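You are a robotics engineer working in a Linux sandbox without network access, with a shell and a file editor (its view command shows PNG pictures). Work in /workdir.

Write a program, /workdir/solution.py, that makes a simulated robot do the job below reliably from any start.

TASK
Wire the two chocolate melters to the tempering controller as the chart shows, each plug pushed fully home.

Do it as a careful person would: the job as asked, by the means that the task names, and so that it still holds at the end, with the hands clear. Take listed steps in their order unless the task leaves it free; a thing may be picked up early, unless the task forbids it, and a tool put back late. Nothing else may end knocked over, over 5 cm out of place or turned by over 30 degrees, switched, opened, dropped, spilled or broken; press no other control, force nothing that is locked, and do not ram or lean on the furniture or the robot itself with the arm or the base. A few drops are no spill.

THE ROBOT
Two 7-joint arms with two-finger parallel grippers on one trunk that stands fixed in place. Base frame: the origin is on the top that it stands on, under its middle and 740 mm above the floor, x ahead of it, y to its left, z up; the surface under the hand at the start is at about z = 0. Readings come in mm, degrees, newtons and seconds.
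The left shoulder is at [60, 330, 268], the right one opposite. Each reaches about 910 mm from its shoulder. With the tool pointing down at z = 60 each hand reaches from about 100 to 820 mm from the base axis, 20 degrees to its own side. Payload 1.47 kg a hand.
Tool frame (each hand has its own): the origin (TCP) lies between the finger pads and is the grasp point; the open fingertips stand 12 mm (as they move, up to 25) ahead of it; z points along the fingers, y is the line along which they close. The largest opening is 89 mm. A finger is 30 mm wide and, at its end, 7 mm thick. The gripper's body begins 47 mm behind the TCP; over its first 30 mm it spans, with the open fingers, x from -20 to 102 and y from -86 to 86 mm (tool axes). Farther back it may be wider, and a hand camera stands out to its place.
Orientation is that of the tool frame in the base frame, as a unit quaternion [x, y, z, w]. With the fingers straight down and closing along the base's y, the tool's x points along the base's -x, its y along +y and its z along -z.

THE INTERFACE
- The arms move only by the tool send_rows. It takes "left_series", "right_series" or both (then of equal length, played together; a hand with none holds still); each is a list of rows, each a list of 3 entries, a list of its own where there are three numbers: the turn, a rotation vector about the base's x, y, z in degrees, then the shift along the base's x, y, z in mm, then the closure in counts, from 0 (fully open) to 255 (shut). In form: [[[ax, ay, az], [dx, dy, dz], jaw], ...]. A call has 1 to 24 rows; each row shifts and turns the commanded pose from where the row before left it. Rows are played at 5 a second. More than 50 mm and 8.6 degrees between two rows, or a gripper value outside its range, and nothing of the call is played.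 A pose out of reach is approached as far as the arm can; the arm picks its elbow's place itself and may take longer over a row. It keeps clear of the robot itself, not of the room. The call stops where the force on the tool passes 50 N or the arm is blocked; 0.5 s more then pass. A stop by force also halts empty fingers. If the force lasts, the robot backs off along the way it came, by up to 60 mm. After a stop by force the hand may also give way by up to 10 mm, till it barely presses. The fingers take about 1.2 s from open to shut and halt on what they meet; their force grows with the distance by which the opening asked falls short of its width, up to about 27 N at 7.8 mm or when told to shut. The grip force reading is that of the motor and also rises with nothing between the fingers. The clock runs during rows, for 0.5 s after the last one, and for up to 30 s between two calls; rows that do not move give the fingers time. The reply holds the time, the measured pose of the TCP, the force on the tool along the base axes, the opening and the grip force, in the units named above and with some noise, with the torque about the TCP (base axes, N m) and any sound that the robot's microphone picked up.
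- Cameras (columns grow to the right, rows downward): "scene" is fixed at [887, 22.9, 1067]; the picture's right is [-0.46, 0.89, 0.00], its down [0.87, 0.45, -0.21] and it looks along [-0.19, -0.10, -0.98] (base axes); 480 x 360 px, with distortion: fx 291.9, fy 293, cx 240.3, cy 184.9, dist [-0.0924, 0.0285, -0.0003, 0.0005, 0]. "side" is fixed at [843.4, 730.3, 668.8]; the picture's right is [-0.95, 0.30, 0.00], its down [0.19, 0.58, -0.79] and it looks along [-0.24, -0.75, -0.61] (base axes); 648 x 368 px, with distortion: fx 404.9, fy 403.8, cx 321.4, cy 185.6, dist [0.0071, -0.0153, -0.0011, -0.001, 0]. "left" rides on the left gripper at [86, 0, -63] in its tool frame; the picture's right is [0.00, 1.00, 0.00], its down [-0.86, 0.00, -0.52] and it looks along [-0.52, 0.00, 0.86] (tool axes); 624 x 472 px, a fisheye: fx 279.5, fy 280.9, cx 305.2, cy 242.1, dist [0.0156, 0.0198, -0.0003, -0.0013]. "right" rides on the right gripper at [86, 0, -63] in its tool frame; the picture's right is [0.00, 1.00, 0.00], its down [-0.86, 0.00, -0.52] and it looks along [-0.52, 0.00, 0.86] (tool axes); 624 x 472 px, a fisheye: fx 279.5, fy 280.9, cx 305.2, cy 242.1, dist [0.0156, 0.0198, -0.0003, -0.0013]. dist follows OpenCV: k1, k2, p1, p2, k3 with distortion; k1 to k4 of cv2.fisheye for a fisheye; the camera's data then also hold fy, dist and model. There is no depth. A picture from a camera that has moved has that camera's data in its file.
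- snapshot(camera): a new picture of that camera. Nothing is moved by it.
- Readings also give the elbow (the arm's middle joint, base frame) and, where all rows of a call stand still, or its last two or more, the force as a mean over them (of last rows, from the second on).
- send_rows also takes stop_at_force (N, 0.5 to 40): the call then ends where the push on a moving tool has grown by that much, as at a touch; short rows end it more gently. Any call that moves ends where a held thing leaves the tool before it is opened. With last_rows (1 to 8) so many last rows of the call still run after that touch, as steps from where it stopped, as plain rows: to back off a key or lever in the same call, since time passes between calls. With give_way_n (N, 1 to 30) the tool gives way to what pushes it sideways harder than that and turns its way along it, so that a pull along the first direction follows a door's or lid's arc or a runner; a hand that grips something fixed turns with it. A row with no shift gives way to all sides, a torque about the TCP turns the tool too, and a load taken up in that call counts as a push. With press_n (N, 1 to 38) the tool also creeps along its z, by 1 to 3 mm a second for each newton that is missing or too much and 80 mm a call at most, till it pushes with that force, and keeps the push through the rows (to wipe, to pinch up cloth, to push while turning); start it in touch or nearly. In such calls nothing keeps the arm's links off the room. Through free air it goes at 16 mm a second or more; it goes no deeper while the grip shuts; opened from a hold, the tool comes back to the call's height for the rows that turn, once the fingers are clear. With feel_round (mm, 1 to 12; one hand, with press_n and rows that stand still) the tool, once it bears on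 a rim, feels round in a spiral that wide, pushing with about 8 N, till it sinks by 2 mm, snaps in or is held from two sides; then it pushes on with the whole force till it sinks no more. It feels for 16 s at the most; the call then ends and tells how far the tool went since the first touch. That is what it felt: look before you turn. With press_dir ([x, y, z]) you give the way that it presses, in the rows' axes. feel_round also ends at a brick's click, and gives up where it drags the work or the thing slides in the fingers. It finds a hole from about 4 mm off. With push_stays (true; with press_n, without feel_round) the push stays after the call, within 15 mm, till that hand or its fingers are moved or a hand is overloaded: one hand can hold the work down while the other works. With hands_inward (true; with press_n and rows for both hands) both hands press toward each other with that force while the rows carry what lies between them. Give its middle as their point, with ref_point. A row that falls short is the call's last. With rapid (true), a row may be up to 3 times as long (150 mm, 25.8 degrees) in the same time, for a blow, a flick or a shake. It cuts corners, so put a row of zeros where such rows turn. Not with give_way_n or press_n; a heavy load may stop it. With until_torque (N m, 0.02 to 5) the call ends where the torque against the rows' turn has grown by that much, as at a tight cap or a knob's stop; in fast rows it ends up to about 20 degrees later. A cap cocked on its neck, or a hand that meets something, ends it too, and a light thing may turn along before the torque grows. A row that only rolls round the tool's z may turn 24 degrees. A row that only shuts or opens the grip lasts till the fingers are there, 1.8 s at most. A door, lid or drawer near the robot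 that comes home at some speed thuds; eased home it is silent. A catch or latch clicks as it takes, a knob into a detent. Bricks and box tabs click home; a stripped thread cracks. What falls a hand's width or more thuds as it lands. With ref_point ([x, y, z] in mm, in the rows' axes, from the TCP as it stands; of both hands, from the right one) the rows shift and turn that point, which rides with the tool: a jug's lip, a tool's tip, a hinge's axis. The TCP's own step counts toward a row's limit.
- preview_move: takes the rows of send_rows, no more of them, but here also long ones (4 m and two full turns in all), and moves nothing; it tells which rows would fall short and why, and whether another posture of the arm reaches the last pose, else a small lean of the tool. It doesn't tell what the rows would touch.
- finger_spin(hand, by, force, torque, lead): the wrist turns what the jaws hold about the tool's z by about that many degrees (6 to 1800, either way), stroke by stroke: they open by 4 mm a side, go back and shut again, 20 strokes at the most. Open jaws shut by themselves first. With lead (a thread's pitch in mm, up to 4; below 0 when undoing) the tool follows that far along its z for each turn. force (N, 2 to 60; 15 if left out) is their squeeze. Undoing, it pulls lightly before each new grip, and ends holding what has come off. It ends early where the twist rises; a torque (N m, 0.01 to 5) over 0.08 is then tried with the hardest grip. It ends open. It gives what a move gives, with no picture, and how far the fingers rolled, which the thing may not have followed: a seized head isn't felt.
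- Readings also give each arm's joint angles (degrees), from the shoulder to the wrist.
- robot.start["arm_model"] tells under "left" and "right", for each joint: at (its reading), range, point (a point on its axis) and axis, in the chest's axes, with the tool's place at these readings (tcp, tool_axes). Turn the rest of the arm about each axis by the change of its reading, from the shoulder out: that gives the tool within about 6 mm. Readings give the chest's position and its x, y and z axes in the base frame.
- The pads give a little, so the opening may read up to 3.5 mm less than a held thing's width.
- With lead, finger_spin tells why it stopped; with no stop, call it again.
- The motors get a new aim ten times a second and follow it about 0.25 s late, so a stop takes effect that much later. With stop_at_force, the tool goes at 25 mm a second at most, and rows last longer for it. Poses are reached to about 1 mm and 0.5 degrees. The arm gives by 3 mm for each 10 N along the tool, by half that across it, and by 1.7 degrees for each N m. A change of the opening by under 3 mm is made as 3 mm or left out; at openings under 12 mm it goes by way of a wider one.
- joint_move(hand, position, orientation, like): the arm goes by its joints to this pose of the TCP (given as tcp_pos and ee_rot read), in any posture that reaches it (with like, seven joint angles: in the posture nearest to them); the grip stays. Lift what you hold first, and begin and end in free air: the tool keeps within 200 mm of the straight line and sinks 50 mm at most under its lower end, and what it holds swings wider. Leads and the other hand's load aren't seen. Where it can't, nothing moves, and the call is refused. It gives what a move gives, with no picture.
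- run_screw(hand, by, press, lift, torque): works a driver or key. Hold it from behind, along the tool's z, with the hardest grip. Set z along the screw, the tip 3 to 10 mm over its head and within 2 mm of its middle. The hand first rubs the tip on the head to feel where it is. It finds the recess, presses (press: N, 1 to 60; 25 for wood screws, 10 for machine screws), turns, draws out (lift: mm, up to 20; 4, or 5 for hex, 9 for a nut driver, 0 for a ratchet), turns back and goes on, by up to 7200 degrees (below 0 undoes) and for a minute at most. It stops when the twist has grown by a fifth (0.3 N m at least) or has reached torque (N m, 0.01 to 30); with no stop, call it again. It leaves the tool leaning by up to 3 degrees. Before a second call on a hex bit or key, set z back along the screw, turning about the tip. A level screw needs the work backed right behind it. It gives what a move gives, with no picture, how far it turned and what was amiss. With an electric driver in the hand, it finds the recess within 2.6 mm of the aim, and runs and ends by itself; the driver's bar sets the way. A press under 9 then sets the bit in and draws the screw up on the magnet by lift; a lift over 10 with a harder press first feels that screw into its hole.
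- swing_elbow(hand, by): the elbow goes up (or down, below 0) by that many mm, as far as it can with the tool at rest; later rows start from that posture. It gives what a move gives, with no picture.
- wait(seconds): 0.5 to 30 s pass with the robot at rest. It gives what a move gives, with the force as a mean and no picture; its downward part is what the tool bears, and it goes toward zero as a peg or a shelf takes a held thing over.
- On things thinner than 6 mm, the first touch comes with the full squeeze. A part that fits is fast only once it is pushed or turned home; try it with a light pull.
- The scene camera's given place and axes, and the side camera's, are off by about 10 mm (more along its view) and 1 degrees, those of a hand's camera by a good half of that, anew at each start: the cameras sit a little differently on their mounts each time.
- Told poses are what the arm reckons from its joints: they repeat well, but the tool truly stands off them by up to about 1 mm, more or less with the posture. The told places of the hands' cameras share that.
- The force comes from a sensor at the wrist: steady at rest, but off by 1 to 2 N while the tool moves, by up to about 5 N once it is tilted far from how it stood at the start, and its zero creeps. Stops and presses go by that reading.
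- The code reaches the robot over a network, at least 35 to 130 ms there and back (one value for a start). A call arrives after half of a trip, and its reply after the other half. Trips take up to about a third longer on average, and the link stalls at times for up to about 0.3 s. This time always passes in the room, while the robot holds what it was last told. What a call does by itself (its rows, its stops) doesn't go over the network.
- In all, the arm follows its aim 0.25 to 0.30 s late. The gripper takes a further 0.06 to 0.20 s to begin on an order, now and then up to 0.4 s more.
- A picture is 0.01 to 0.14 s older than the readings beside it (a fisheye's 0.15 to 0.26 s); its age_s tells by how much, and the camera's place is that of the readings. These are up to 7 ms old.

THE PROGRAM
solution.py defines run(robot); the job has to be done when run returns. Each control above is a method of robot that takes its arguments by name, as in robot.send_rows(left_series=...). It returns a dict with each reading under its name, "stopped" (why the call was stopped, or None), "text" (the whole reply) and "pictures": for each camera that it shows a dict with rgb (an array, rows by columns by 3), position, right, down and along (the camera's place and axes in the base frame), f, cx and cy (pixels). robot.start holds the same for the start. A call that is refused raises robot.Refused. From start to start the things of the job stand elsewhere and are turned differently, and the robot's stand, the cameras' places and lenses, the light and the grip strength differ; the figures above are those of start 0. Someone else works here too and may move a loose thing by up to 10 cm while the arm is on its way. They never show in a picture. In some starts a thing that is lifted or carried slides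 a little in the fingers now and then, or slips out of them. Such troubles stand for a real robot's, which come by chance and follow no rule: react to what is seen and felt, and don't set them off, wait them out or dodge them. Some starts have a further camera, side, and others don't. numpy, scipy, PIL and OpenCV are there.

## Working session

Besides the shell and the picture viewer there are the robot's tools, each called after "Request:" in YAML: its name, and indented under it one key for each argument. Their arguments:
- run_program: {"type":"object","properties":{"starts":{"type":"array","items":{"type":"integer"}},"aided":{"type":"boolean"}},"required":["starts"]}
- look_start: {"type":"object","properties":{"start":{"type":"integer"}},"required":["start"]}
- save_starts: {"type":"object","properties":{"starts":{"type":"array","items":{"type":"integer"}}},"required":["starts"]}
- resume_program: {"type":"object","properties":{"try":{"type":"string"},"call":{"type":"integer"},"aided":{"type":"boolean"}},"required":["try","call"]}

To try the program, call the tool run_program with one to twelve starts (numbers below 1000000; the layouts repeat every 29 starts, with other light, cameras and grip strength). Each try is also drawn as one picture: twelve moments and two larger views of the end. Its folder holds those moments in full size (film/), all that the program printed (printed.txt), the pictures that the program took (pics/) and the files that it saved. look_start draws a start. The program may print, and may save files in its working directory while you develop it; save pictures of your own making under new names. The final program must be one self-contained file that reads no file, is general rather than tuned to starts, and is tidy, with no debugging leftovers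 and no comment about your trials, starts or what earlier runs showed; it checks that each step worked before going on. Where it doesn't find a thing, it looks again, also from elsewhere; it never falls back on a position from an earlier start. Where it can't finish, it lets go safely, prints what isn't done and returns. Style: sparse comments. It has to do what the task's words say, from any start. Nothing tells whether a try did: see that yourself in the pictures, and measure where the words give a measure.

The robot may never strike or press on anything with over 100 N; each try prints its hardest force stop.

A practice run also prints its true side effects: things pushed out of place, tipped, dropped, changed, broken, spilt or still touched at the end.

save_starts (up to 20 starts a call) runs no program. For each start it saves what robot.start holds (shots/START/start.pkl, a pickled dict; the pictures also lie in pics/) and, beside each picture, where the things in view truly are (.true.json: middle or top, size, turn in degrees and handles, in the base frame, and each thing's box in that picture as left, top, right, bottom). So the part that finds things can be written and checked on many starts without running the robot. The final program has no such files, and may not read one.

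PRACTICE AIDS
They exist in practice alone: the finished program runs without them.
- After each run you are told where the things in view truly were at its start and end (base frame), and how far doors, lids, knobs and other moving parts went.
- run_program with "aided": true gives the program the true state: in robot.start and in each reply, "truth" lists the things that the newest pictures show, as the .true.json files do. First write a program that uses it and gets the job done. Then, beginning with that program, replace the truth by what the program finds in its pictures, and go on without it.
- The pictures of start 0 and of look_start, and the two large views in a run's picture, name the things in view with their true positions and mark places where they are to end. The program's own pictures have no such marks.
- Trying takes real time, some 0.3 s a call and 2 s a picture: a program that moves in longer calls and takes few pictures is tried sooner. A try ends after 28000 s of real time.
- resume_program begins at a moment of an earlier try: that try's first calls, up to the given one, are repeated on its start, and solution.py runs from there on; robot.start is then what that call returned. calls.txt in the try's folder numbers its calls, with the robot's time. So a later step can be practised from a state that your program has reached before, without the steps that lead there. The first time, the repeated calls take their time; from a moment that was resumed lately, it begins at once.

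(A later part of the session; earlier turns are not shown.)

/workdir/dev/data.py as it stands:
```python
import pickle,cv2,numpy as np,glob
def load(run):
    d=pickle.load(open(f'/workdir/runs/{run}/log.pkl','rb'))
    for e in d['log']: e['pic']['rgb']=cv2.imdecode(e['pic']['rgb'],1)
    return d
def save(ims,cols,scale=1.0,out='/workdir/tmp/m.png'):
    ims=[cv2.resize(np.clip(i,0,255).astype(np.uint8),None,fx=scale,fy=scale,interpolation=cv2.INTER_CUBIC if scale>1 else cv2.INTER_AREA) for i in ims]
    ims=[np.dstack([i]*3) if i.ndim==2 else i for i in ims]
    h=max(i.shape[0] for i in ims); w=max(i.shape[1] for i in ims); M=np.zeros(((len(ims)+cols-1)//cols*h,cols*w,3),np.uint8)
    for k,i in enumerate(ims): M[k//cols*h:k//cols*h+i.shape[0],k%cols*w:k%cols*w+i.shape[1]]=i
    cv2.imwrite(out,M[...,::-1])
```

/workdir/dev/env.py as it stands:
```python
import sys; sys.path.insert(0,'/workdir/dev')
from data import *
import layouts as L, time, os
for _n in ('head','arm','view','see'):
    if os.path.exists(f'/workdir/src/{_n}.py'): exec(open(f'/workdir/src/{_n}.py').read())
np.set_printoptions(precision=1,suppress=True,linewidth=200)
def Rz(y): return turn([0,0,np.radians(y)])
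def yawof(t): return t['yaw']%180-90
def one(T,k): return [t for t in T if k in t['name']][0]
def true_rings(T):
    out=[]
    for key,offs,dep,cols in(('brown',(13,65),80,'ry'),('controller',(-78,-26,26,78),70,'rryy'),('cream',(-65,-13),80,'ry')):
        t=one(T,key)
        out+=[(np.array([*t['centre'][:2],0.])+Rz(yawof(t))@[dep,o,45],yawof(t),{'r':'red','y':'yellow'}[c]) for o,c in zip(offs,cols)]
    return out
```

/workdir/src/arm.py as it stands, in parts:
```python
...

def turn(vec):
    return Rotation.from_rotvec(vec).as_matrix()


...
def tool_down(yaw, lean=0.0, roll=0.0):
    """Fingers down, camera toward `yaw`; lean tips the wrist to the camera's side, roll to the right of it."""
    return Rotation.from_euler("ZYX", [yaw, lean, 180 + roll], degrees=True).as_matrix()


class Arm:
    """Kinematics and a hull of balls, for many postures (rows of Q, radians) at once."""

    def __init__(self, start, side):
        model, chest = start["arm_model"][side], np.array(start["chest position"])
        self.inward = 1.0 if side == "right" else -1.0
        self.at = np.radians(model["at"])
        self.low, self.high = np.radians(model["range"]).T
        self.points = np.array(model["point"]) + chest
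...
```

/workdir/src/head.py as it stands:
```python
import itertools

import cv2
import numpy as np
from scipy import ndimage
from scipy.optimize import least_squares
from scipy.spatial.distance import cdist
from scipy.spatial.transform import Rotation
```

View /workdir/tmp/m.png

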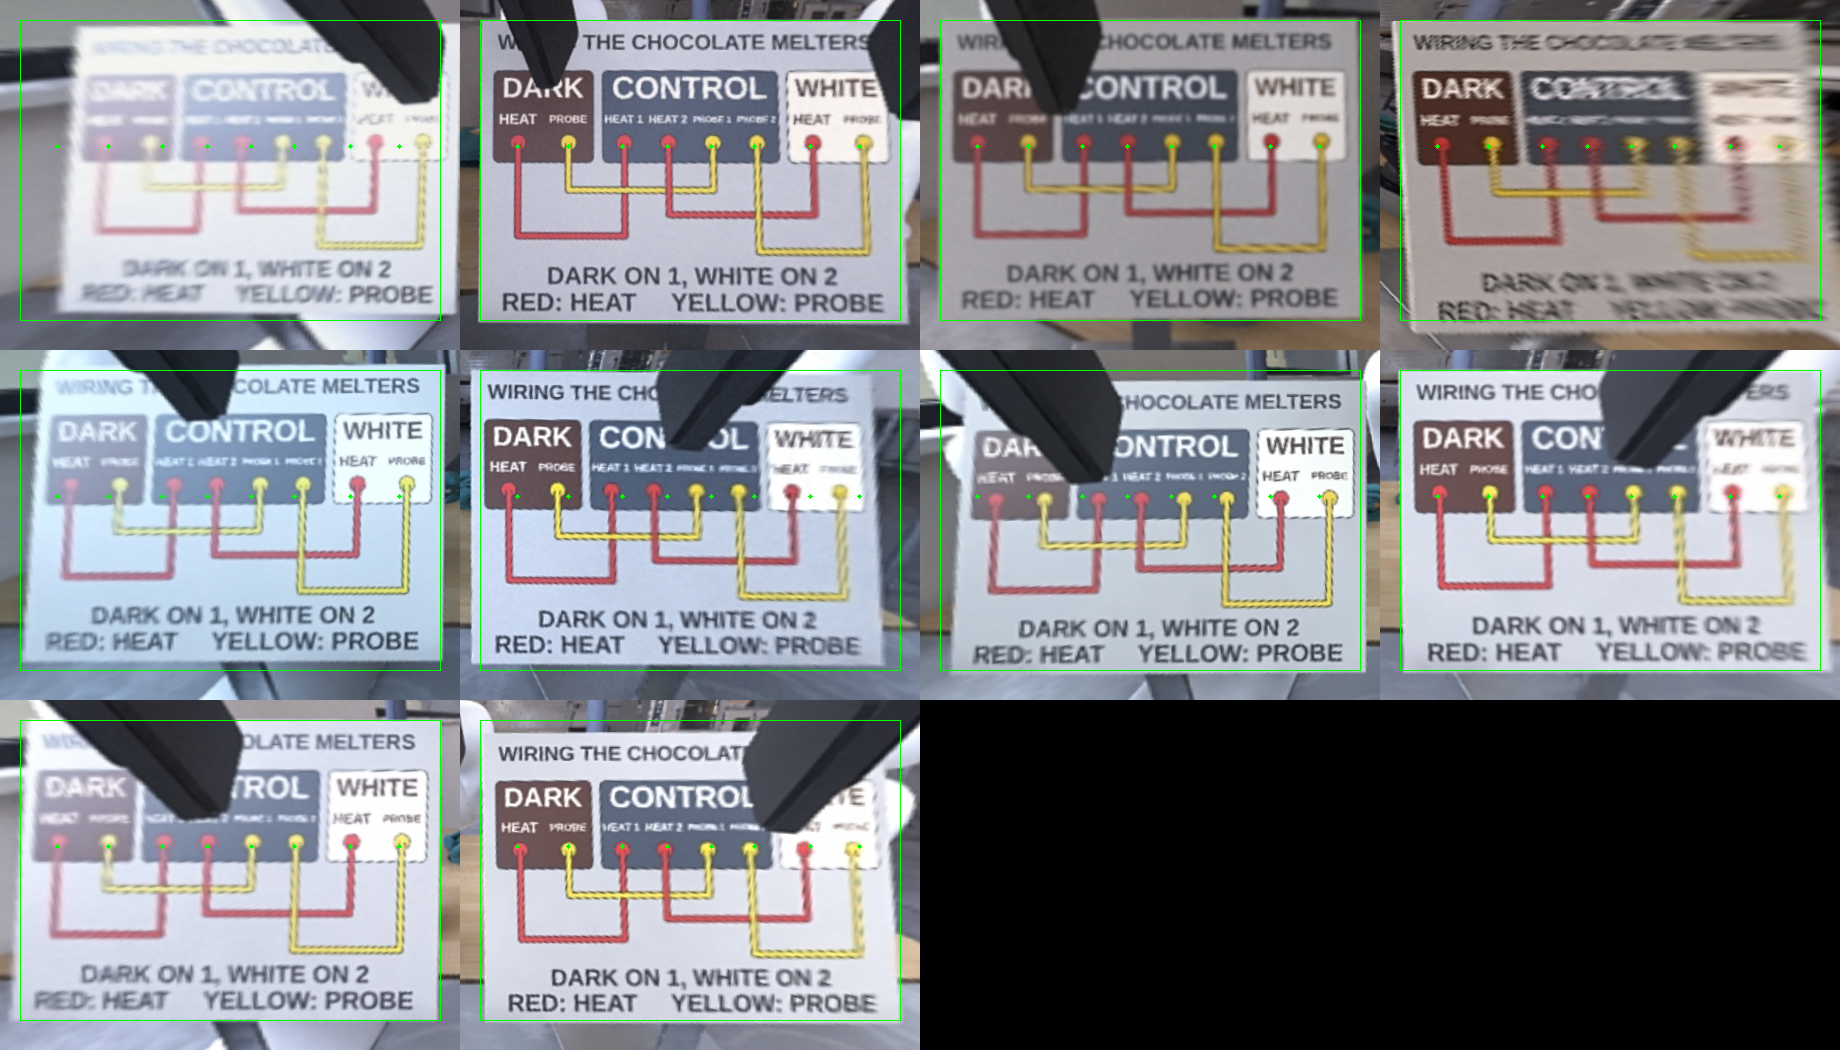

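```bash
cd /workdir && cat > src/view.py <<'E'
# ---------------------------------------------------------------- pictures

def tint(rgb, colour):
    """How clearly each pixel has the colour of the red or the yellow parts: about 0.5 on them."""
    r, g, b = np.moveaxis(np.asarray(rgb, np.float32), -1, 0)
    if colour == "red":
        return (r - np.maximum(g, b) - 1.5 * np.maximum(g - b - 15, 0)) / (r + 70)
    return (np.minimum(r, g) - b - 1.5 * np.maximum(r - 1.3 * g, 0)) / (np.maximum(r, g) + 70)


class View:
    """A hand camera's picture. `mount` corrects the camera: shift (mm) and turn (degrees) in its own axes."""

    def __init__(self, pic, mount):
        self.pic = pic
        self.rgb = pic["rgb"].astype(np.float32)
        self.maps = {colour: np.maximum(tint(self.rgb, colour), 0) for colour in PLUGS}
        self.told_axes = Rotation.from_matrix(np.array([pic["right"], pic["down"], pic["along"]])).as_matrix()
        self.set_mount(mount)

    def set_mount(self, mount):
        self.pos = np.array(self.pic["position"]) + mount[:3] @ self.told_axes
        self.axes = turn(np.radians(mount[3:6])) @ self.told_axes

    def project(self, points):
        pic, d = self.pic, self.pic["dist"]
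        c = (points - self.pos) @ self.axes.T
        r = np.hypot(c[..., 0], c[..., 1]) + 1e-9
        angle = np.minimum(np.arctan2(r, c[..., 2]), 1.5)
        s = angle ** 2
        k = angle * (1 + s * (d[0] + s * (d[1] + s * (d[2] + s * d[3])))) / r
        return np.stack([pic["f"] * c[..., 0] * k + pic["cx"], pic["fy"] * c[..., 1] * k + pic["cy"]], -1)

    def sees(self, points):
        u, v = np.moveaxis(self.project(points), -1, 0)
        rows, cols = self.rgb.shape[:2]
        in_circle = np.hypot(u - self.pic["cx"], v - self.pic["cy"]) < 1.08 * self.pic["f"]
        return (u > 2) & (u < cols - 3) & (v > 2) & (v < rows - 3) & in_circle

    def sample(self, image, points):
        pixels = self.project(points)
        return ndimage.map_coordinates(image, [pixels[..., 1], pixels[..., 0]], order=1)

    def tint(self, colour, points):
        return self.sample(self.maps[colour], points)

    def colours(self, points):
        return np.stack([self.sample(self.rgb[..., k], points) for k in range(3)], -1)

    def onto_level(self, points, z):
        """Where the sight lines through the points meet a level plane."""
        rays = points - self.pos
        return self.pos + rays * (z - self.pos[2]) / rays[..., 2:]
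E
cat > src/geo.py <<'E'
# ---------------------------------------------------------------- the things, in mm

SOCKET_Z, RING_RADIUS = 45.0, 12.15
# sockets along the face, distance of the face from the middle, half width, height
BOXES = {
    "controller": dict(sockets=(-78, -26, 26, 78), colours=("red", "red", "yellow", "yellow"),
                       depth=70, width=110, height=103),
    "dark melter": dict(sockets=(13, 65), colours=("red", "yellow"), depth=80, width=95, height=129),
    "white melter": dict(sockets=(-65, -13), colours=("red", "yellow"), depth=80, width=95, height=129)}
PLUGS = {"red": dict(radius=7.5, pin=9.5, cord=4.5), "yellow": dict(radius=6.25, pin=14.0, cord=3.5)}
BODY, TAIL, CORD_LENGTH = 28.0, 38.0, 385.0
CHART_LEAN, CHART_DOT_DROP = 20.0, 123.0
# the sockets as the chart draws them, and how far from its middle
CHART_DOTS = {("dark melter", 0): -171, ("dark melter", 1): -121, ("controller", 0): -67, ("controller", 1): -23,
              ("controller", 2): 21, ("controller", 3): 63, ("white melter", 0): 119, ("white melter", 1): 168}
UP = np.array([0.0, 0.0, 1.0])


# ---------------------------------------------------------------- geometry

def turn(vec):
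    return Rotation.from_rotvec(vec).as_matrix()


def turn_between(R0, R1):
    return Rotation.from_matrix(R1 @ np.swapaxes(R0, -1, -2)).as_rotvec()


def tool_down(yaw, lean=0.0, roll=0.0):
    """Fingers down, camera toward `yaw`; lean tips the wrist to the camera's side, roll to the right of it."""
    return Rotation.from_euler("ZYX", [yaw, lean, 180 + roll], degrees=True).as_matrix()


def heading(yaw):
    return np.array([np.cos(np.radians(yaw)), np.sin(np.radians(yaw)), 0.0])


def wrap(degrees):
    return (degrees + 180) % 360 - 180


def grid(*axes):
    return np.stack(np.meshgrid(*axes, indexing="ij"), -1).astype(float)


def place(points, pose):
    """Points of a thing's own frame in the base frame, for one pose (x, y, yaw) or a stack of them."""
    points, pose = np.asarray(points, float), np.asarray(pose, float)
    x, y, yaw = np.moveaxis(pose.reshape(pose.shape[:-1] + (1,) * (points.ndim - 1) + (3,)), -1, 0)
    c, s = np.cos(np.radians(yaw)), np.sin(np.radians(yaw))
    a, b, z = np.moveaxis(points, -1, 0)
    return np.stack([x + c * a - s * b, y + s * a + c * b, z + 0 * x], -1)


def climb(score, pose, step, rounds):
    """The best pose near a guess, by ever finer grids."""
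    offsets = grid(*[np.arange(-3, 4)] * 3).reshape(-1, 3)
    for k in range(rounds):
        poses = pose + offsets * step / 2 ** k
        scores = score(poses)
        pose = poses[scores.argmax()]
    return pose, scores.max()
E
python3 - <<'E'
s=open('/workdir/src/arm.py').read()
i=s.index('def turn(vec)'); k=s.index('class Arm')
open('/workdir/src/arm.py','w').write(s[:i]+s[k:])
s=open('/workdir/dev/env.py').read().replace("('head','arm','view','see')","('head','geo','arm','view','see')")
open('/workdir/dev/env.py','w').write(s)
E
cat > src/see.py <<'E'
# ---------------------------------------------------------------- the chart

def on_chart(along, drop):
    along, drop = np.broadcast_arrays(along, drop)
    lean = np.radians(CHART_LEAN)
    return np.stack([drop * np.sin(lean) - 58, along, 379 - drop * np.cos(lean)], -1)


def socket_colour(socket):
    return BOXES[socket[0]]["colours"][socket[1]]


def find_chart(views, guess=None):
    """Pose of the chart from its row of coloured dots, and how well it fits."""
    def score(poses):
        total = 0
        for socket, along in CHART_DOTS.items():
            line = on_chart(along + np.array([-2, 2, -2, 2, 0, 0]), CHART_DOT_DROP + np.array([-3, -3, 3, 3, 18, 34]))
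            beside = on_chart(along + np.array([-13, 13, 0, 0]), CHART_DOT_DROP + np.array([0, 0, -12, -20]))
            for view in views:
                total = total + (view.tint(socket_colour(socket), place(line, poses)).mean(-1)
                                 - view.tint(socket_colour(socket), place(beside, poses)).mean(-1))
        return total / len(CHART_DOTS) / len(views)

    if guess is None:
        poses = grid(np.arange(110, 380, 8), np.arange(-300, 301, 7), np.arange(-56, 57, 4)).reshape(-1, 3)
        guesses = poses[np.argsort(-score(poses))[:12]]
    else:
        guesses = [guess]
    return max((climb(score, pose, np.array([4, 4, 1.6]), 3) for pose in guesses), key=lambda found: found[1])


def read_chart(view, pose):
    """The pairs of sockets that the chart's lines join, and the strength of the faintest line."""
    def line(a, b):
        share = np.linspace(0, 1, 16)
        depths = np.arange(30, 130, 2.0)[:, None]
        u, w = CHART_DOTS[a], CHART_DOTS[b]
        path = np.hstack([on_chart(u, CHART_DOT_DROP + depths * share), on_chart(w, CHART_DOT_DROP + depths * share),
                          on_chart(u + (w - u) * np.linspace(0, 1, 40), CHART_DOT_DROP + depths)])
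        near = [view.tint(socket_colour(a), place(path + [0, dy, dz], pose)) for dy in (-3, 0, 3) for dz in (-3, 0, 3)]
        return np.percentile(np.max(near, 0), 12, axis=1).max()

    wiring, faintest = [], np.inf
    for colour in PLUGS:
        sockets = [socket for socket in CHART_DOTS if socket_colour(socket) == colour]
        melters = [socket for socket in sockets if socket[0] != "controller"]
        ways = [list(zip(melters, order)) for order in itertools.permutations(sorted(set(sockets) - set(melters)))]
        strengths = [min(line(a, b) for a, b in way) for way in ways]
        wiring += ways[int(np.argmax(strengths))]
        faintest = min(faintest, max(strengths) - min(strengths))
    return wiring, faintest


# ---------------------------------------------------------------- the boxes

def socket_point(name, index):
    return np.array([BOXES[name]["depth"], BOXES[name]["sockets"][index], SOCKET_Z], float)


def face_circle(radius, degrees):
    angles = np.radians(degrees)
    return np.stack([0 * angles, np.cos(angles), np.sin(angles)], -1) * np.asarray(radius)[..., None]


def ring_strength(view, colour, centres):
    """Colour on the upper part of an upright ring, which no plug hides, against the colour round it."""
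    on = view.tint(colour, centres[..., None, :] + face_circle(8.5, np.arange(-15, 200, 30)))
    off = view.tint(colour, centres[..., None, :] + face_circle(18.0, np.arange(0, 181, 30)))
    return np.sort(on, -1)[..., :5].mean(-1) - off.mean(-1)


def find_boxes(views, known=None):
    """Rough poses of the boxes from their rows of coloured rings; those that are not seen are left out."""
    cells = grid(np.arange(380, 720, 2.0), np.arange(-620, 620, 2.0), [SOCKET_Z])[:, :, 0]
    maps = {colour: ndimage.maximum_filter(np.max([ring_strength(view, colour, cells) for view in views], 0), 3)
            for colour in PLUGS}
    maps = {colour: ndimage.uniform_filter(strength, 3) for colour, strength in maps.items()}
    found = {}
    for name, box in BOXES.items():
        best = (RING_SEEN, None)
        for yaw in np.arange(-44, 45, 2.0):
            steps = [np.rint(heading(yaw + 90)[:2] * (u - box["sockets"][0]) / 2).astype(int) for u in box["sockets"]]
            rings = np.array([np.roll(maps[c], -step, (0, 1)) for c, step in zip(box["colours"], steps)])
            score = (rings.mean(0) + rings.min(0)) / 2
            middles = cells[..., :2] - place(socket_point(name, 0), [0, 0, yaw])[:2]
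            if known:
                score = score * (np.linalg.norm(middles - known[name][:2], axis=-1) < 140)
            cell = np.unravel_index(score.argmax(), score.shape)
            if score[cell] > best[0]:
                best = score[cell], np.r_[middles[cell], yaw]
        if best[1] is not None:
            found[name] = best[1]
            for index, colour in enumerate(box["colours"]):
                maps[colour][np.linalg.norm(cells - place(socket_point(name, index), best[1]), axis=-1) < 30] = 0
    if not known and len(found) == 3:
        found = name_melters(views, found)
    return found


def name_melters(views, found):
    """The melter with the darker face is the dark one."""
    def brightness(name):
        spots = place(socket_point(name, 0) + grid([0], [-22, 22, 30], [-15, 0])[0].reshape(-1, 3), found[name])
        view = min(views, key=lambda v: np.linalg.norm(v.pos - spots[0]))
        return np.median(view.colours(spots))

    names = ["dark melter", "white melter"]
    for old, new in zip(sorted(names, key=brightness), names):
        yield_pose = found[old]
        found[new + "?"] = np.r_[place(socket_point(old, 0) - socket_point(new, 0), yield_pose)[:2], yield_pose[2]]
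    return {name: found.get(name + "?", found[name]) for name in BOXES}


def find_ring(view, colour, centre, yaw, reach):
    """The middle of a socket's ring in the picture, looked for within `reach` of a point; None if not clear."""
    steps = np.arange(-reach, reach + 1, 1.5)
    centres = place(grid([0], steps, steps)[0] + [0, 0, centre[2]], [*centre[:2], yaw])
    strength = ndimage.uniform_filter(ring_strength(view, colour, centres), 3)
    if strength.max() < RING_SEEN or not view.sees(centre):
        return None
    centre = centres[np.unravel_index(strength.argmax(), strength.shape)]
    angles, radii = np.arange(0, 360, 6), np.arange(5, 21, 0.25)
    for _ in range(3):
        spokes = place(face_circle(radii, angles[:, None]), [0, 0, yaw]) + centre
        rgb = view.colours(spokes)
        inner = np.median(rgb[:30, (radii > 7) & (radii < 10)].reshape(-1, 3), 0)
        outer = np.median(rgb[:, (radii > 16) & (radii < 19)].reshape(-1, 3), 0)
        share = (rgb - outer) @ (inner - outer) / (np.sum((inner - outer) ** 2) + 1)
        edge = []
        for angle, s in zip(angles, share):
            hits = np.nonzero((s[10:-11] >= 0.5) & (s[11:-10] < 0.5))[0] + 10
            if len(hits) and abs(s[hits[0] - 10] - 1) < 0.35 and abs(s[hits[0] + 10]) < 0.3:
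                i = hits[0]
                edge.append(face_circle(radii[i] + 0.25 * (s[i] - 0.5) / (s[i] - s[i + 1]), angle)[1:])
        if len(edge) < 22:
            return None
        fit = least_squares(lambda x: np.r_[np.linalg.norm(edge - x[:2], axis=1) - x[2], x[2] - RING_RADIUS],
                            [0, 0, RING_RADIUS], loss="cauchy", f_scale=0.4)
        centre = centre + place([0, *fit.x[:2]], [0, 0, yaw])
    good = abs(fit.x[2] - RING_RADIUS) < 1.3 and np.median(np.abs(fit.fun)) < 0.6
    return view.project(centre) if good else None


def sight_rings(views, poses, reach):
    sightings = []
    for view, (name, pose) in itertools.product(views, poses.items()):
        for index, colour in enumerate(BOXES[name]["colours"]):
            centre = place(socket_point(name, index), pose)
            sight = view.pos - centre
            if np.linalg.norm(sight) < 430 and sight @ heading(pose[2]) > 0.25 * np.linalg.norm(sight):
                pixel = find_ring(view, colour, centre, pose[2], reach)
                if pixel is not None:
                    sightings.append((view, name, index, pixel))
    return sightings


def adjust(sightings, poses, cameras=()):
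    """Fit the boxes' poses to the sightings of their rings, and the mounts of `cameras` (lists of views) too."""
    start = np.r_[np.ravel(list(poses.values())), np.zeros(6 * len(cameras))]
    slack = np.r_[np.tile([40, 40, 8], len(poses)), np.tile([20, 20, 20, 2, 2, 2], len(cameras))]

    def unpack(x):
        mounts = x[3 * len(poses):].reshape(-1, 6)
        for views, mount in zip(cameras, mounts):
            for view in views:
                view.set_mount(mount)
        return dict(zip(poses, x[:3 * len(poses)].reshape(-1, 3))), mounts

    def errors(x):
        now = unpack(x)[0]
        return np.concatenate([view.project(place(socket_point(name, index), now[name])) - pixel
                               for view, name, index, pixel in sightings] + [(x - start) / slack])

    fit = least_squares(errors, least_squares(errors, start, loss="soft_l1").x, loss="cauchy", f_scale=1.0)
    return *unpack(fit.x), np.linalg.norm(fit.fun[:2 * len(sightings)].reshape(-1, 2), axis=1)


RING_SEEN = 0.17
E
cat > tmp/c.py <<'E'
exec(open('/workdir/dev/env.py').read())
M={}
for n in (3,20,21,25,28):
    d=load(f'011_start{n}'); T=d['T']; log=d['log']
    for e in log: e['v']=View(e['pic'],np.zeros(6))
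    ch=one(T,'chart'); tp=np.array([*ch['centre'][:2],yawof(ch)]); t0=time.time()
    F=[find_chart([e['v']]) for e in log[:2]]
    print(n,'chart',[(p-tp,round(s,2)) for p,s in F],[ (lambda w:(sorted((a[0][0],b[1]) for a,b in w[0]),round(w[1],2)))(read_chart(e['v'],p)) for e,(p,s) in zip(log,F)],round(time.time()-t0,1)); t0=time.time()
    B=find_boxes([e['v'] for e in log[2:4]])
    TB={k:np.array([*one(T,w)['centre'][:2],yawof(one(T,w))]) for k,w in(('controller','controller'),('dark melter','brown'),('white melter','cream'))}
    print('  boxes',{k[0]:B[k]-TB[k] for k in B},round(time.time()-t0,1)); t0=time.time()
    cams=[[e['v'] for e in log if e['side']==s and e['tag'] in('survey','cal')] for s in('left','right')]
    for reach in (20,6):
        S=sight_rings(cams[0]+cams[1],B,reach); B,mo,err=adjust(S,B,cams)
        print('  adj',len(S),{k[0]:B[k]-TB[k] for k in B},mo.round(1).tolist(),np.percentile(err,[50,90,100]).round(2).tolist(),round(time.time()-t0,1))
    M[n,'left'],M[n,'right']=mo
    for e in log: e['v'].set_mount(M[n,e['side']])
    p,s=find_chart([e['v'] for e in log[:2]],max(F,key=lambda f:f[1])[0]); print('  chart',p-tp,s)
pickle.dump(M,open('/workdir/tmp/mounts.pkl','wb'))
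E
python3 tmp/c.py
```

```text
3 chart [(array([-8. , 25. , -1.6]), np.float32(0.09)), (array([8., 3., 0.]), np.float32(0.36))] [([('d', 0), ('d', 2), ('w', 1), ('w', 3)], np.float32(0.03)), ([('d', 0), ('d', 2), ('w', 1), ('w', 3)], np.float32(0.28))] 2.1
  boxes {'c': array([8.2, 4.3, 1. ]), 'd': array([7.3, 5.6, 1. ]), 'w': array([ 2., 19.,  0.])} 1.0
  adj 40 {'c': array([ 0.3,  0.8, -0.3]), 'd': array([ 0.9, -0.2,  0.6]), 'w': array([-0.3,  1.1,  0.1])} [[7.9, -0.0, -4.5, 0.0, -0.9, -0.3], [4.9, 5.9, 2.8, -0.0, -0.2, 0.1]] [0.18, 0.31, 0.36] 1.0
  adj 43 {'c': array([ 0.3,  0.8, -0.3]), 'd': array([ 0.8, -0.2,  0.6]), 'w': array([-0.3,  0.8,  0.2])} [[8.1, -0.0, -4.4, 0.0, -0.9, -0.3], [4.9, 5.9, 2.8, -0.0, -0.2, 0.0]] [0.21, 0.3, 0.4] 1.9
  chart [-3.  2.  0.] 0.21289745
20 chart [(array([-16.,  -5.,   1.]), np.float32(0.24)), (array([  1. , -15. ,   1.8]), np.float32(0.2))] [([('d', 0), ('d', 2), ('w', 1), ('w', 3)], np.float32(0.25)), ([('d', 0), ('d', 2), ('w', 1), ('w', 3)], np.float32(0.01))] 2.6
  boxes {'c': array([-7.,  7., -1.]), 'd': array([-0.1, -5.6, -1. ]), 'w': array([-6.7,  1.8,  0. ])} 0.9
  adj 55 {'c': array([-0.5, -0.7, -0.1]), 'd': array([ 0.4, -2.4, -0.1]), 'w': array([-0.8, -0. , -0.1])} [[-1.1, -3.6, -8.6, -0.3, -0.3, 0.2], [0.4, -3.6, -4.5, 0.9, 0.6, 0.2]] [0.31, 0.55, 0.75] 1.1
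  adj 55 {'c': array([-0.5, -0.7, -0.1]), 'd': array([ 0.4, -2.4, -0.1]), 'w': array([-0.8, -0. , -0.1])} [[-1.0, -3.6, -8.6, -0.3, -0.3, 0.2], [0.4, -3.6, -4.5, 0.9, 0.6, 0.2]] [0.31, 0.55, 0.75] 2.2
  chart [-6.  -3.   0.2] 0.25987628
21 chart [(array([-23.,  -5.,   4.]), np.float32(0.13)), (array([-13. ,  -7. ,  -0.4]), np.float32(0.36))] [([('d', 0), ('d', 2), ('w', 1), ('w', 3)], np.float32(0.0)), ([('d', 0), ('d', 2), ('w', 1), ('w', 3)], np.float32(0.19))] 2.5
  boxes {'c': array([  1.5, -13.1,  -1. ]), 'd': array([ -2., -11.,   1.]), 'w': array([-8.,  7.,  0.])} 1.1
  adj 48 {'c': array([0.6, 0.3, 0.4]), 'd': array([ 0.2, -0.8,  0.5]), 'w': array([ 0.5,  1.3, -0.1])} [[2.9, -11.0, -2.4, 0.5, -0.3, 0.0], [-7.5, -2.4, -4.5, 0.0, 0.4, 0.6]] [0.15, 0.45, 39.57] 2.0
  adj 56 {'c': array([0.7, 0.3, 0.4]), 'd': array([ 0.1, -0.8,  0.4]), 'w': array([ 0.6,  1.2, -0.1])} [[3.4, -11.2, -2.3, 0.5, -0.2, 0.0], [-7.4, -2.4, -4.5, 0.0, 0.5, 0.6]] [0.17, 0.33, 0.39] 3.8
  chart [-6.   3.  -0.4] 0.24664558
25 chart [(array([ 4. , 18. , -3.2]), np.float32(0.26)), (array([-12. ,  -4. ,  -0.8]), np.float32(0.34))] [([('d', 0), ('d', 2), ('w', 1), ('w', 3)], np.float32(0.18)), ([('d', 0), ('d', 2), ('w', 1), ('w', 3)], np.float32(0.16))] 3.2
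  boxes {'c': array([ 8., 15.,  0.]), 'd': array([-1.2, -7.3, -2. ]), 'w': array([9.3, 7.2, 1. ])} 1.3
  adj 44 {'c': array([0.3, 0.3, 0. ]), 'd': array([ 0.6, -1. , -0.4]), 'w': array([0.1, 1.3, 0.6])} [[4.0, 2.4, -7.8, 0.6, -0.4, 0.2], [-8.0, 0.4, -3.6, -0.4, 0.0, 0.5]] [0.14, 0.27, 44.68] 1.2
  adj 55 {'c': array([0.5, 0.2, 0.1]), 'd': array([ 0.6, -0.9, -0.5]), 'w': array([0.1, 1.2, 0.6])} [[3.9, 2.3, -7.9, 0.6, -0.4, 0.2], [-7.8, 0.7, -3.4, -0.5, 0.0, 0.4]] [0.12, 0.25, 0.43] 2.2
  chart [-4.   1.   0.4] 0.30181807
28 chart [(array([-15. ,  -1. ,   1.6]), np.float32(0.21)), (array([  8. , -10. ,   3.2]), np.float32(0.31))] [([('d', 0), ('d', 2), ('w', 1), ('w', 3)], np.float32(0.07)), ([('d', 0), ('d', 2), ('w', 1), ('w', 3)], np.float32(0.23))] 2.5
  boxes {'c': array([-2.,  5., -1.]), 'd': array([ 7.5, -0.8,  0. ]), 'w': array([ 0.7,  8.3, -2. ])} 1.3
  adj 55 {'c': array([-0.2, -0.8, -0.4]), 'd': array([-0.9, -2.6, -0.2]), 'w': array([-0.1,  0.6,  0.3])} [[4.2, 1.9, -2.3, -0.5, 0.0, 0.2], [1.5, 0.9, -15.7, 0.8, -0.2, -0.6]] [0.3, 0.73, 2.02] 2.1
  adj 54 {'c': array([-0.2, -0.8, -0.4]), 'd': array([-0.8, -2.6, -0.2]), 'w': array([-0.1,  0.7,  0.3])} [[4.2, 1.9, -2.4, -0.5, 0.0, 0.2], [1.5, 0.9, -15.6, 0.8, -0.2, -0.6]] [0.28, 0.74, 1.99] 4.0
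  chart [-5.   1.  -0.4] 0.27240536
```

```bash
cd /workdir && sed -i 's/sockets=(13, 65)/sockets=(12, 64)/; s/sockets=(-65, -13)/sockets=(-64, -12)/' src/geo.py && sed -i 's/np.sin(lean) - 58/np.sin(lean) - 63/' src/see.py && python3 - <<'E'
s=open('/workdir/src/see.py').read()
s=s.replace('\n\nRING_SEEN = 0.17\n','')
i=s.index('    names = ["dark melter", "white melter"]'); k=s.index('def find_ring')
s=s[:i]+'''    names = ["dark melter", "white melter"]
    named = {new: np.r_[place(socket_point(old, 0) - socket_point(new, 0), found[old])[:2], found[old][2]]
             for old, new in zip(sorted(names, key=brightness), names)}
    return {**found, **named}


'''+s[k:]
s+='''

# ---------------------------------------------------------------- the leads

@dataclass(eq=False)
class Plug:
    """`pose` is that of the body's front, with x running back toward the cord."""
    colour: str
    pose: np.ndarray
    height: float
    quality: float = 1.0
    socket: tuple = None
    mate: "Plug" = None
    cord: np.ndarray = None

    def at(self, back):
        return place([back, 0, self.height], self.pose)


def fit_plug(view, colour, pose, height, step, rounds):
    """Fit the outline of a level plug to the picture."""
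    r = PLUGS[colour]["radius"]
    sight = place(view.pos - [*pose[:2], height], [0, 0, -pose[2]])
    toward = sight * [0, 1, 1] / np.linalg.norm(sight[1:])
    across, back = np.cross([1, 0, 0], toward), np.array([1.0, 0, 0])
    band = max(1.2, 1.3 * np.linalg.norm(sight) / view.pic["f"])
    flanks = [(s * back + side * r * across, side * across) for s in (5, 9, 13, 17, 21, 24) for side in (-1, 1)]
    front = [(r * (np.sign(sight[0]) * np.cos(a) * toward + np.sin(a) * across), -back) for a in np.linspace(-1, 1, 7)]
    edge, outward = np.moveaxis(np.array(flanks + front), 1, 0)
    inside = np.vstack([edge - band * outward, np.outer([12, 20, 31, 35, 39, 43], back)]) + height * UP
    outside = np.vstack([edge + band * outward, np.outer([-5, -7, -9, -11, -13, -15], back) + front[3][0]])

    def score(poses):
        return (view.tint(colour, place(inside, poses)).mean(-1)
                - view.tint(colour, place(outside + height * UP, poses)).mean(-1))

    return climb(score, pose, np.array([step, step, 2.5 * step]), rounds)


def hidden(view, points, boxes, seated):
    """Which points of the table lie behind a box or a seated plug, as this camera sees them."""
    out = np.zeros(points.shape[:-1], bool)
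    for name, pose in boxes.items():
        box = BOXES[name]
        for z in (0, SOCKET_Z, box["height"]):
            x, y, _ = np.moveaxis(place(view.onto_level(points, z) - [*pose[:2], 0], [0, 0, -pose[2]]), -1, 0)
            out |= (np.abs(x) < box["depth"] + 4) & (np.abs(y) < box["width"] + 4)
            for index, along in enumerate(box["sockets"]):
                if z == SOCKET_Z and (name, index) in seated:
                    out |= (x > 0) & (x < box["depth"] + TAIL + 8) & (np.abs(y - along) < 14)
    return out


def find_plugs(view, colour, boxes, seated, centre, reach):
    """Plugs that lie on the table within `reach` of a point."""
    r, steps = PLUGS[colour]["radius"], np.arange(-reach, reach, 1.0)
    cells = grid(centre[0] + steps, centre[1] + steps, [r])[:, :, 0]
    top = view.tint(colour, cells) * view.sees(cells) * (cells[..., 0] > 330)
    solid = top > np.maximum(0.5 * ndimage.maximum_filter(top, 15), 0.16)
    thickness = ndimage.distance_transform_edt(ndimage.binary_closing(solid, np.ones((3, 3))))
    labels, count = ndimage.label(thickness > 0.66 * r)
    plugs = []
    for label in range(1, count + 1):
        core = cells[labels == label]
        if len(core) < 8 or hidden(view, core.mean(0), boxes, seated):
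            continue
        for part in np.array_split(core[np.argsort(core @ np.linalg.svd(core - core.mean(0))[2][0])], 3)[:1] * 0 + [core]:
            middle = part.mean(0)
            guesses = [np.r_[(middle - heading(yaw) * 16)[:2], yaw] for yaw in range(-180, 180, 24)]
            pose = max((fit_plug(view, colour, guess, r, 2.0, 1) for guess in guesses), key=lambda fit: fit[1])[0]
            pose, quality = fit_plug(view, colour, pose, r, 1.2, 4)
            pose[2] = wrap(pose[2])
            plugs.append(Plug(colour, pose, r, quality))
    return plugs
'''
open('/workdir/src/see.py','w').write(s)
s=open('/workdir/src/geo.py').read()
s=s.replace('UP = np','RING_SEEN = 0.17\nUP = np')
open('/workdir/src/geo.py','w').write(s)
s=open('/workdir/src/head.py').read()
s=s.replace('import itertools\n','import itertools\nfrom dataclasses import dataclass\n')
open('/workdir/src/head.py','w').write(s)
E
cat >> dev/env.py <<'E'
def true_boxes(T): return {k:np.array([*one(T,w)['centre'][:2],yawof(one(T,w))],float) for k,w in(('controller','controller'),('dark melter','brown'),('white melter','cream'))}
def true_plugs(T):
    out=[]
    for t in T:
        if 'plug' in t['name']:
            c=t['name'].split()[0]; y=yawof(t); out.append((c,np.r_[(np.array(t['centre'])-heading(y)*{'red':14.5,'yellow':12}[c])[:2],y]))
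    return out
E
cat > tmp/c.py <<'E'
exec(open('/workdir/dev/env.py').read())
M=pickle.load(open('/workdir/tmp/mounts.pkl','rb')); E={'hover':[],'survey':[],'cal':[]}
for n in (3,20,21,25,28):
    d=load(f'011_start{n}'); T=d['T']; B=true_boxes(T); TP=true_plugs(T)
    for e in d['log'][2:]:
        v=View(e['pic'],M[n,e['side']]); t0=time.time(); out=[]
        for col in PLUGS:
            P=find_plugs(v,col,B,set(),e['pos'],60 if e['tag']=='hover' else 330)
            for p in P:
                tp=min((q for c,q in TP if c==col),key=lambda q:np.linalg.norm(q[:2]-p.pose[:2])); er=np.r_[place([*(p.pose-tp)[:2],0],[0,0,-tp[2]])[:2],wrap(p.pose[2]-tp[2])]
                out.append('%s%s q%.2f d%d'%(col[0],er,p.quality,np.linalg.norm(p.at(0)-v.pos)))
                if np.abs(er).max()<8: E[e['tag']].append([*er,col=='red'])
        if e['tag']!='cal': print(n,e['side'][0],e['tag'],'%.1fs'%(time.time()-t0),*out)
for k in E:
    a=np.array(E[k]); print(k,len(a),[(a[a[:,3]==c,:3].mean(0),a[a[:,3]==c,:3].std(0)) for c in(0,1)])
E
python3 tmp/c.py
```

```text
3 l survey 0.4s r[ 1.6 -0.2  1.4] q0.34 d439 y[ 0.3 -0.4  1.8] q0.32 d354 y[ 0.5 -0.   2.5] q0.30 d346 y[0.2 0.7 0.9] q0.32 d362
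3 r survey 0.6s r[-176.2   57.4   24.9] q0.09 d482 r[ 1.9 -0.   0.8] q0.37 d351 r[ 0.8  0.7 -0.4] q0.39 d407 r[1.4 0.6 1.1] q0.39 d333 r[1.9 0.1 0.9] q0.37 d415 y[-0.3  0.4  0.9] q0.35 d381
3 l hover 0.1s r[ 0.8 -0.1  0.4] q0.42 d202 y[-0.1 -0.2  0.9] q0.40 d189
3 l hover 0.1s y[ 0.3 -0.2  1.4] q0.36 d201 y[0.  0.2 0.4] q0.36 d212
3 l hover 0.0s y[ 0.2 -0.1  1. ] q0.35 d202
3 r hover 0.1s r[1.9 0.6 0.8] q0.43 d193
3 r hover 0.1s r[1.2 0.3 1.2] q0.41 d195
3 r hover 0.1s r[1.9 0.2 0. ] q0.40 d194
20 l survey 0.5s r[ 1.3 -0.4  1.6] q0.35 d459 y[ 0.3 -0.3  0.9] q0.31 d427 y[-1.4 -0.7  0.2] q0.35 d318 y[ 0.1 -1.1  1.2] q0.31 d343 y[-0.9 -0.6  1.4] q0.33 d324
20 r survey 0.4s r[ 0.9 -0.6  1.2] q0.37 d321 r[ 2.2 -1.2  2.8] q0.37 d354 r[ 0.4 -0.   0. ] q0.38 d321 r[-0.3 -0.2  0.4] q0.39 d380 y[-0.7 -0.5  0.1] q0.33 d404
20 l hover 0.0s y[-0.1 -0.5  0.4] q0.34 d206
20 r hover 0.0s r[ 1.4 -0.6  1.1] q0.40 d201
20 r hover 0.1s r[ 1.7 -0.7  0.4] q0.42 d201 y[ 1.  -0.9  1.4] q0.36 d198
20 r hover 0.0s r[ 1.2 -0.4  1.2] q0.40 d201
21 l survey 0.3s y[ 2.3  0.1 -0.1] q0.30 d375 y[ 0.9 -0.9  1.6] q0.35 d325 y[ 1.8 -0.1  1. ] q0.29 d431 y[ 0.8 -1.  -0.2] q0.38 d308
21 r survey 0.4s r[ 0.8 -0.5 -0.2] q0.37 d362 r[ 1.5 -0.7  0.9] q0.37 d313 r[1.2 0.1 1.5] q0.34 d351 r[1.4 0.2 0.6] q0.37 d308 y[ 0.8 -0.6  0.2] q0.40 d382
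21 l hover 0.1s y[ 1.4 -0.9  0.9] q0.45 d200
21 l hover 0.1s y[ 1.2 -0.3  0.4] q0.44 d200
21 r hover 0.0s r[ 2.  -0.9  1.6] q0.40 d201
21 r hover 0.0s r[ 1.9 -0.6  0.4] q0.41 d201
21 r hover 0.0s r[1.3 0.1 0.8] q0.40 d200
25 l survey 0.4s r[1.9 0.3 1.4] q0.35 d445 r[ 1.8 -0.3  2.4] q0.37 d367 r[ 2.6 -1.7  2.5] q0.32 d468 y[ 0.7 -0.1  0.2] q0.36 d412 y[ 0.2 -0.5  1. ] q0.34 d354 y[ 1.2 -0.3  0.2] q0.33 d349 y[ 1.9 -0.2  1.8] q0.32 d400
25 r survey 0.3s r[1.4 0.3 0.1] q0.38 d452 r[ 1.4  0.  -2. ] q0.41 d373 r[ 2.  -1.1  0.6] q0.40 d315
25 l hover 0.0s r[ 1.8 -0.3  1. ] q0.43 d204
25 l hover 0.0s y[ 0.3 -0.7  1.8] q0.37 d205
25 l hover 0.0s y[ 0.8 -0.2  0.6] q0.39 d205
25 r hover 0.1s r[1.5 0.1 1. ] q0.42 d199 y[ 1.4 -0.5  0.6] q0.41 d190
25 r hover 0.0s r[ 2.3 -1.2  0.4] q0.40 d199
25 r hover 0.0s r[ 1.7 -0.7  0.4] q0.39 d199
28 l survey 0.4s y[ 1.1 -0.7  0.2] q0.31 d447 y[ 0.  -0.8  1.4] q0.30 d334 y[ 0.5 -0.1 -0.1] q0.30 d354 y[ 0.5 -0.7 -0.1] q0.31 d328
28 r survey 0.5s r[-1.2 -0.6  0.4] q0.40 d361 r[-0.7 -1.8 -0.6] q0.38 d398 r[-0.9 -2.2  0.8] q0.38 d345 r[-1.7 -0.3  0.1] q0.42 d320 r[96.1 -8.8  1.1] q0.23 d377 r[86.8  2.1 -1.2] q0.23 d324 r[187.3 -32.9 -74.5] q0.21 d372 y[ 1.1 -2.3 -0.9] q0.37 d440
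28 l hover 0.0s y[ 0.5 -0.9  1. ] q0.39 d199
28 l hover 0.0s y[ 0.9 -0.9 -0.1] q0.38 d200
28 l hover 0.1s r[-0.2 -0.7  0.5] q0.44 d176 y[ 0.7 -1.2 -0.1] q0.42 d198
28 r hover 0.1s r[-0.7 -0.3  0.1] q0.43 d223 r[-0.2 -2.6  0.8] q0.42 d212
28 r hover 0.1s r[ 0.2 -2.1  0.5] q0.43 d212 y[ 0.5 -1.7  0.2] q0.38 d239
28 r hover 0.1s r[-1.7 -1.8  0.5] q0.42 d212
hover 34 [(array([ 0.6, -0.6,  0.7]), array([0.5, 0.5, 0.5])), (array([ 1. , -0.6,  0.7]), array([1.1, 0.8, 0.4]))]
survey 47 [(array([ 0.5, -0.5,  0.7]), array([0.9, 0.6, 0.8])), (array([ 1. , -0.4,  0.8]), array([1.1, 0.7, 1. ]))]
cal 180 [(array([ 0.4, -0.6,  0.3]), array([0.9, 0.7, 1. ])), (array([ 1.3, -0.5,  0.9]), array([1.1, 0.9, 1.1]))]
```

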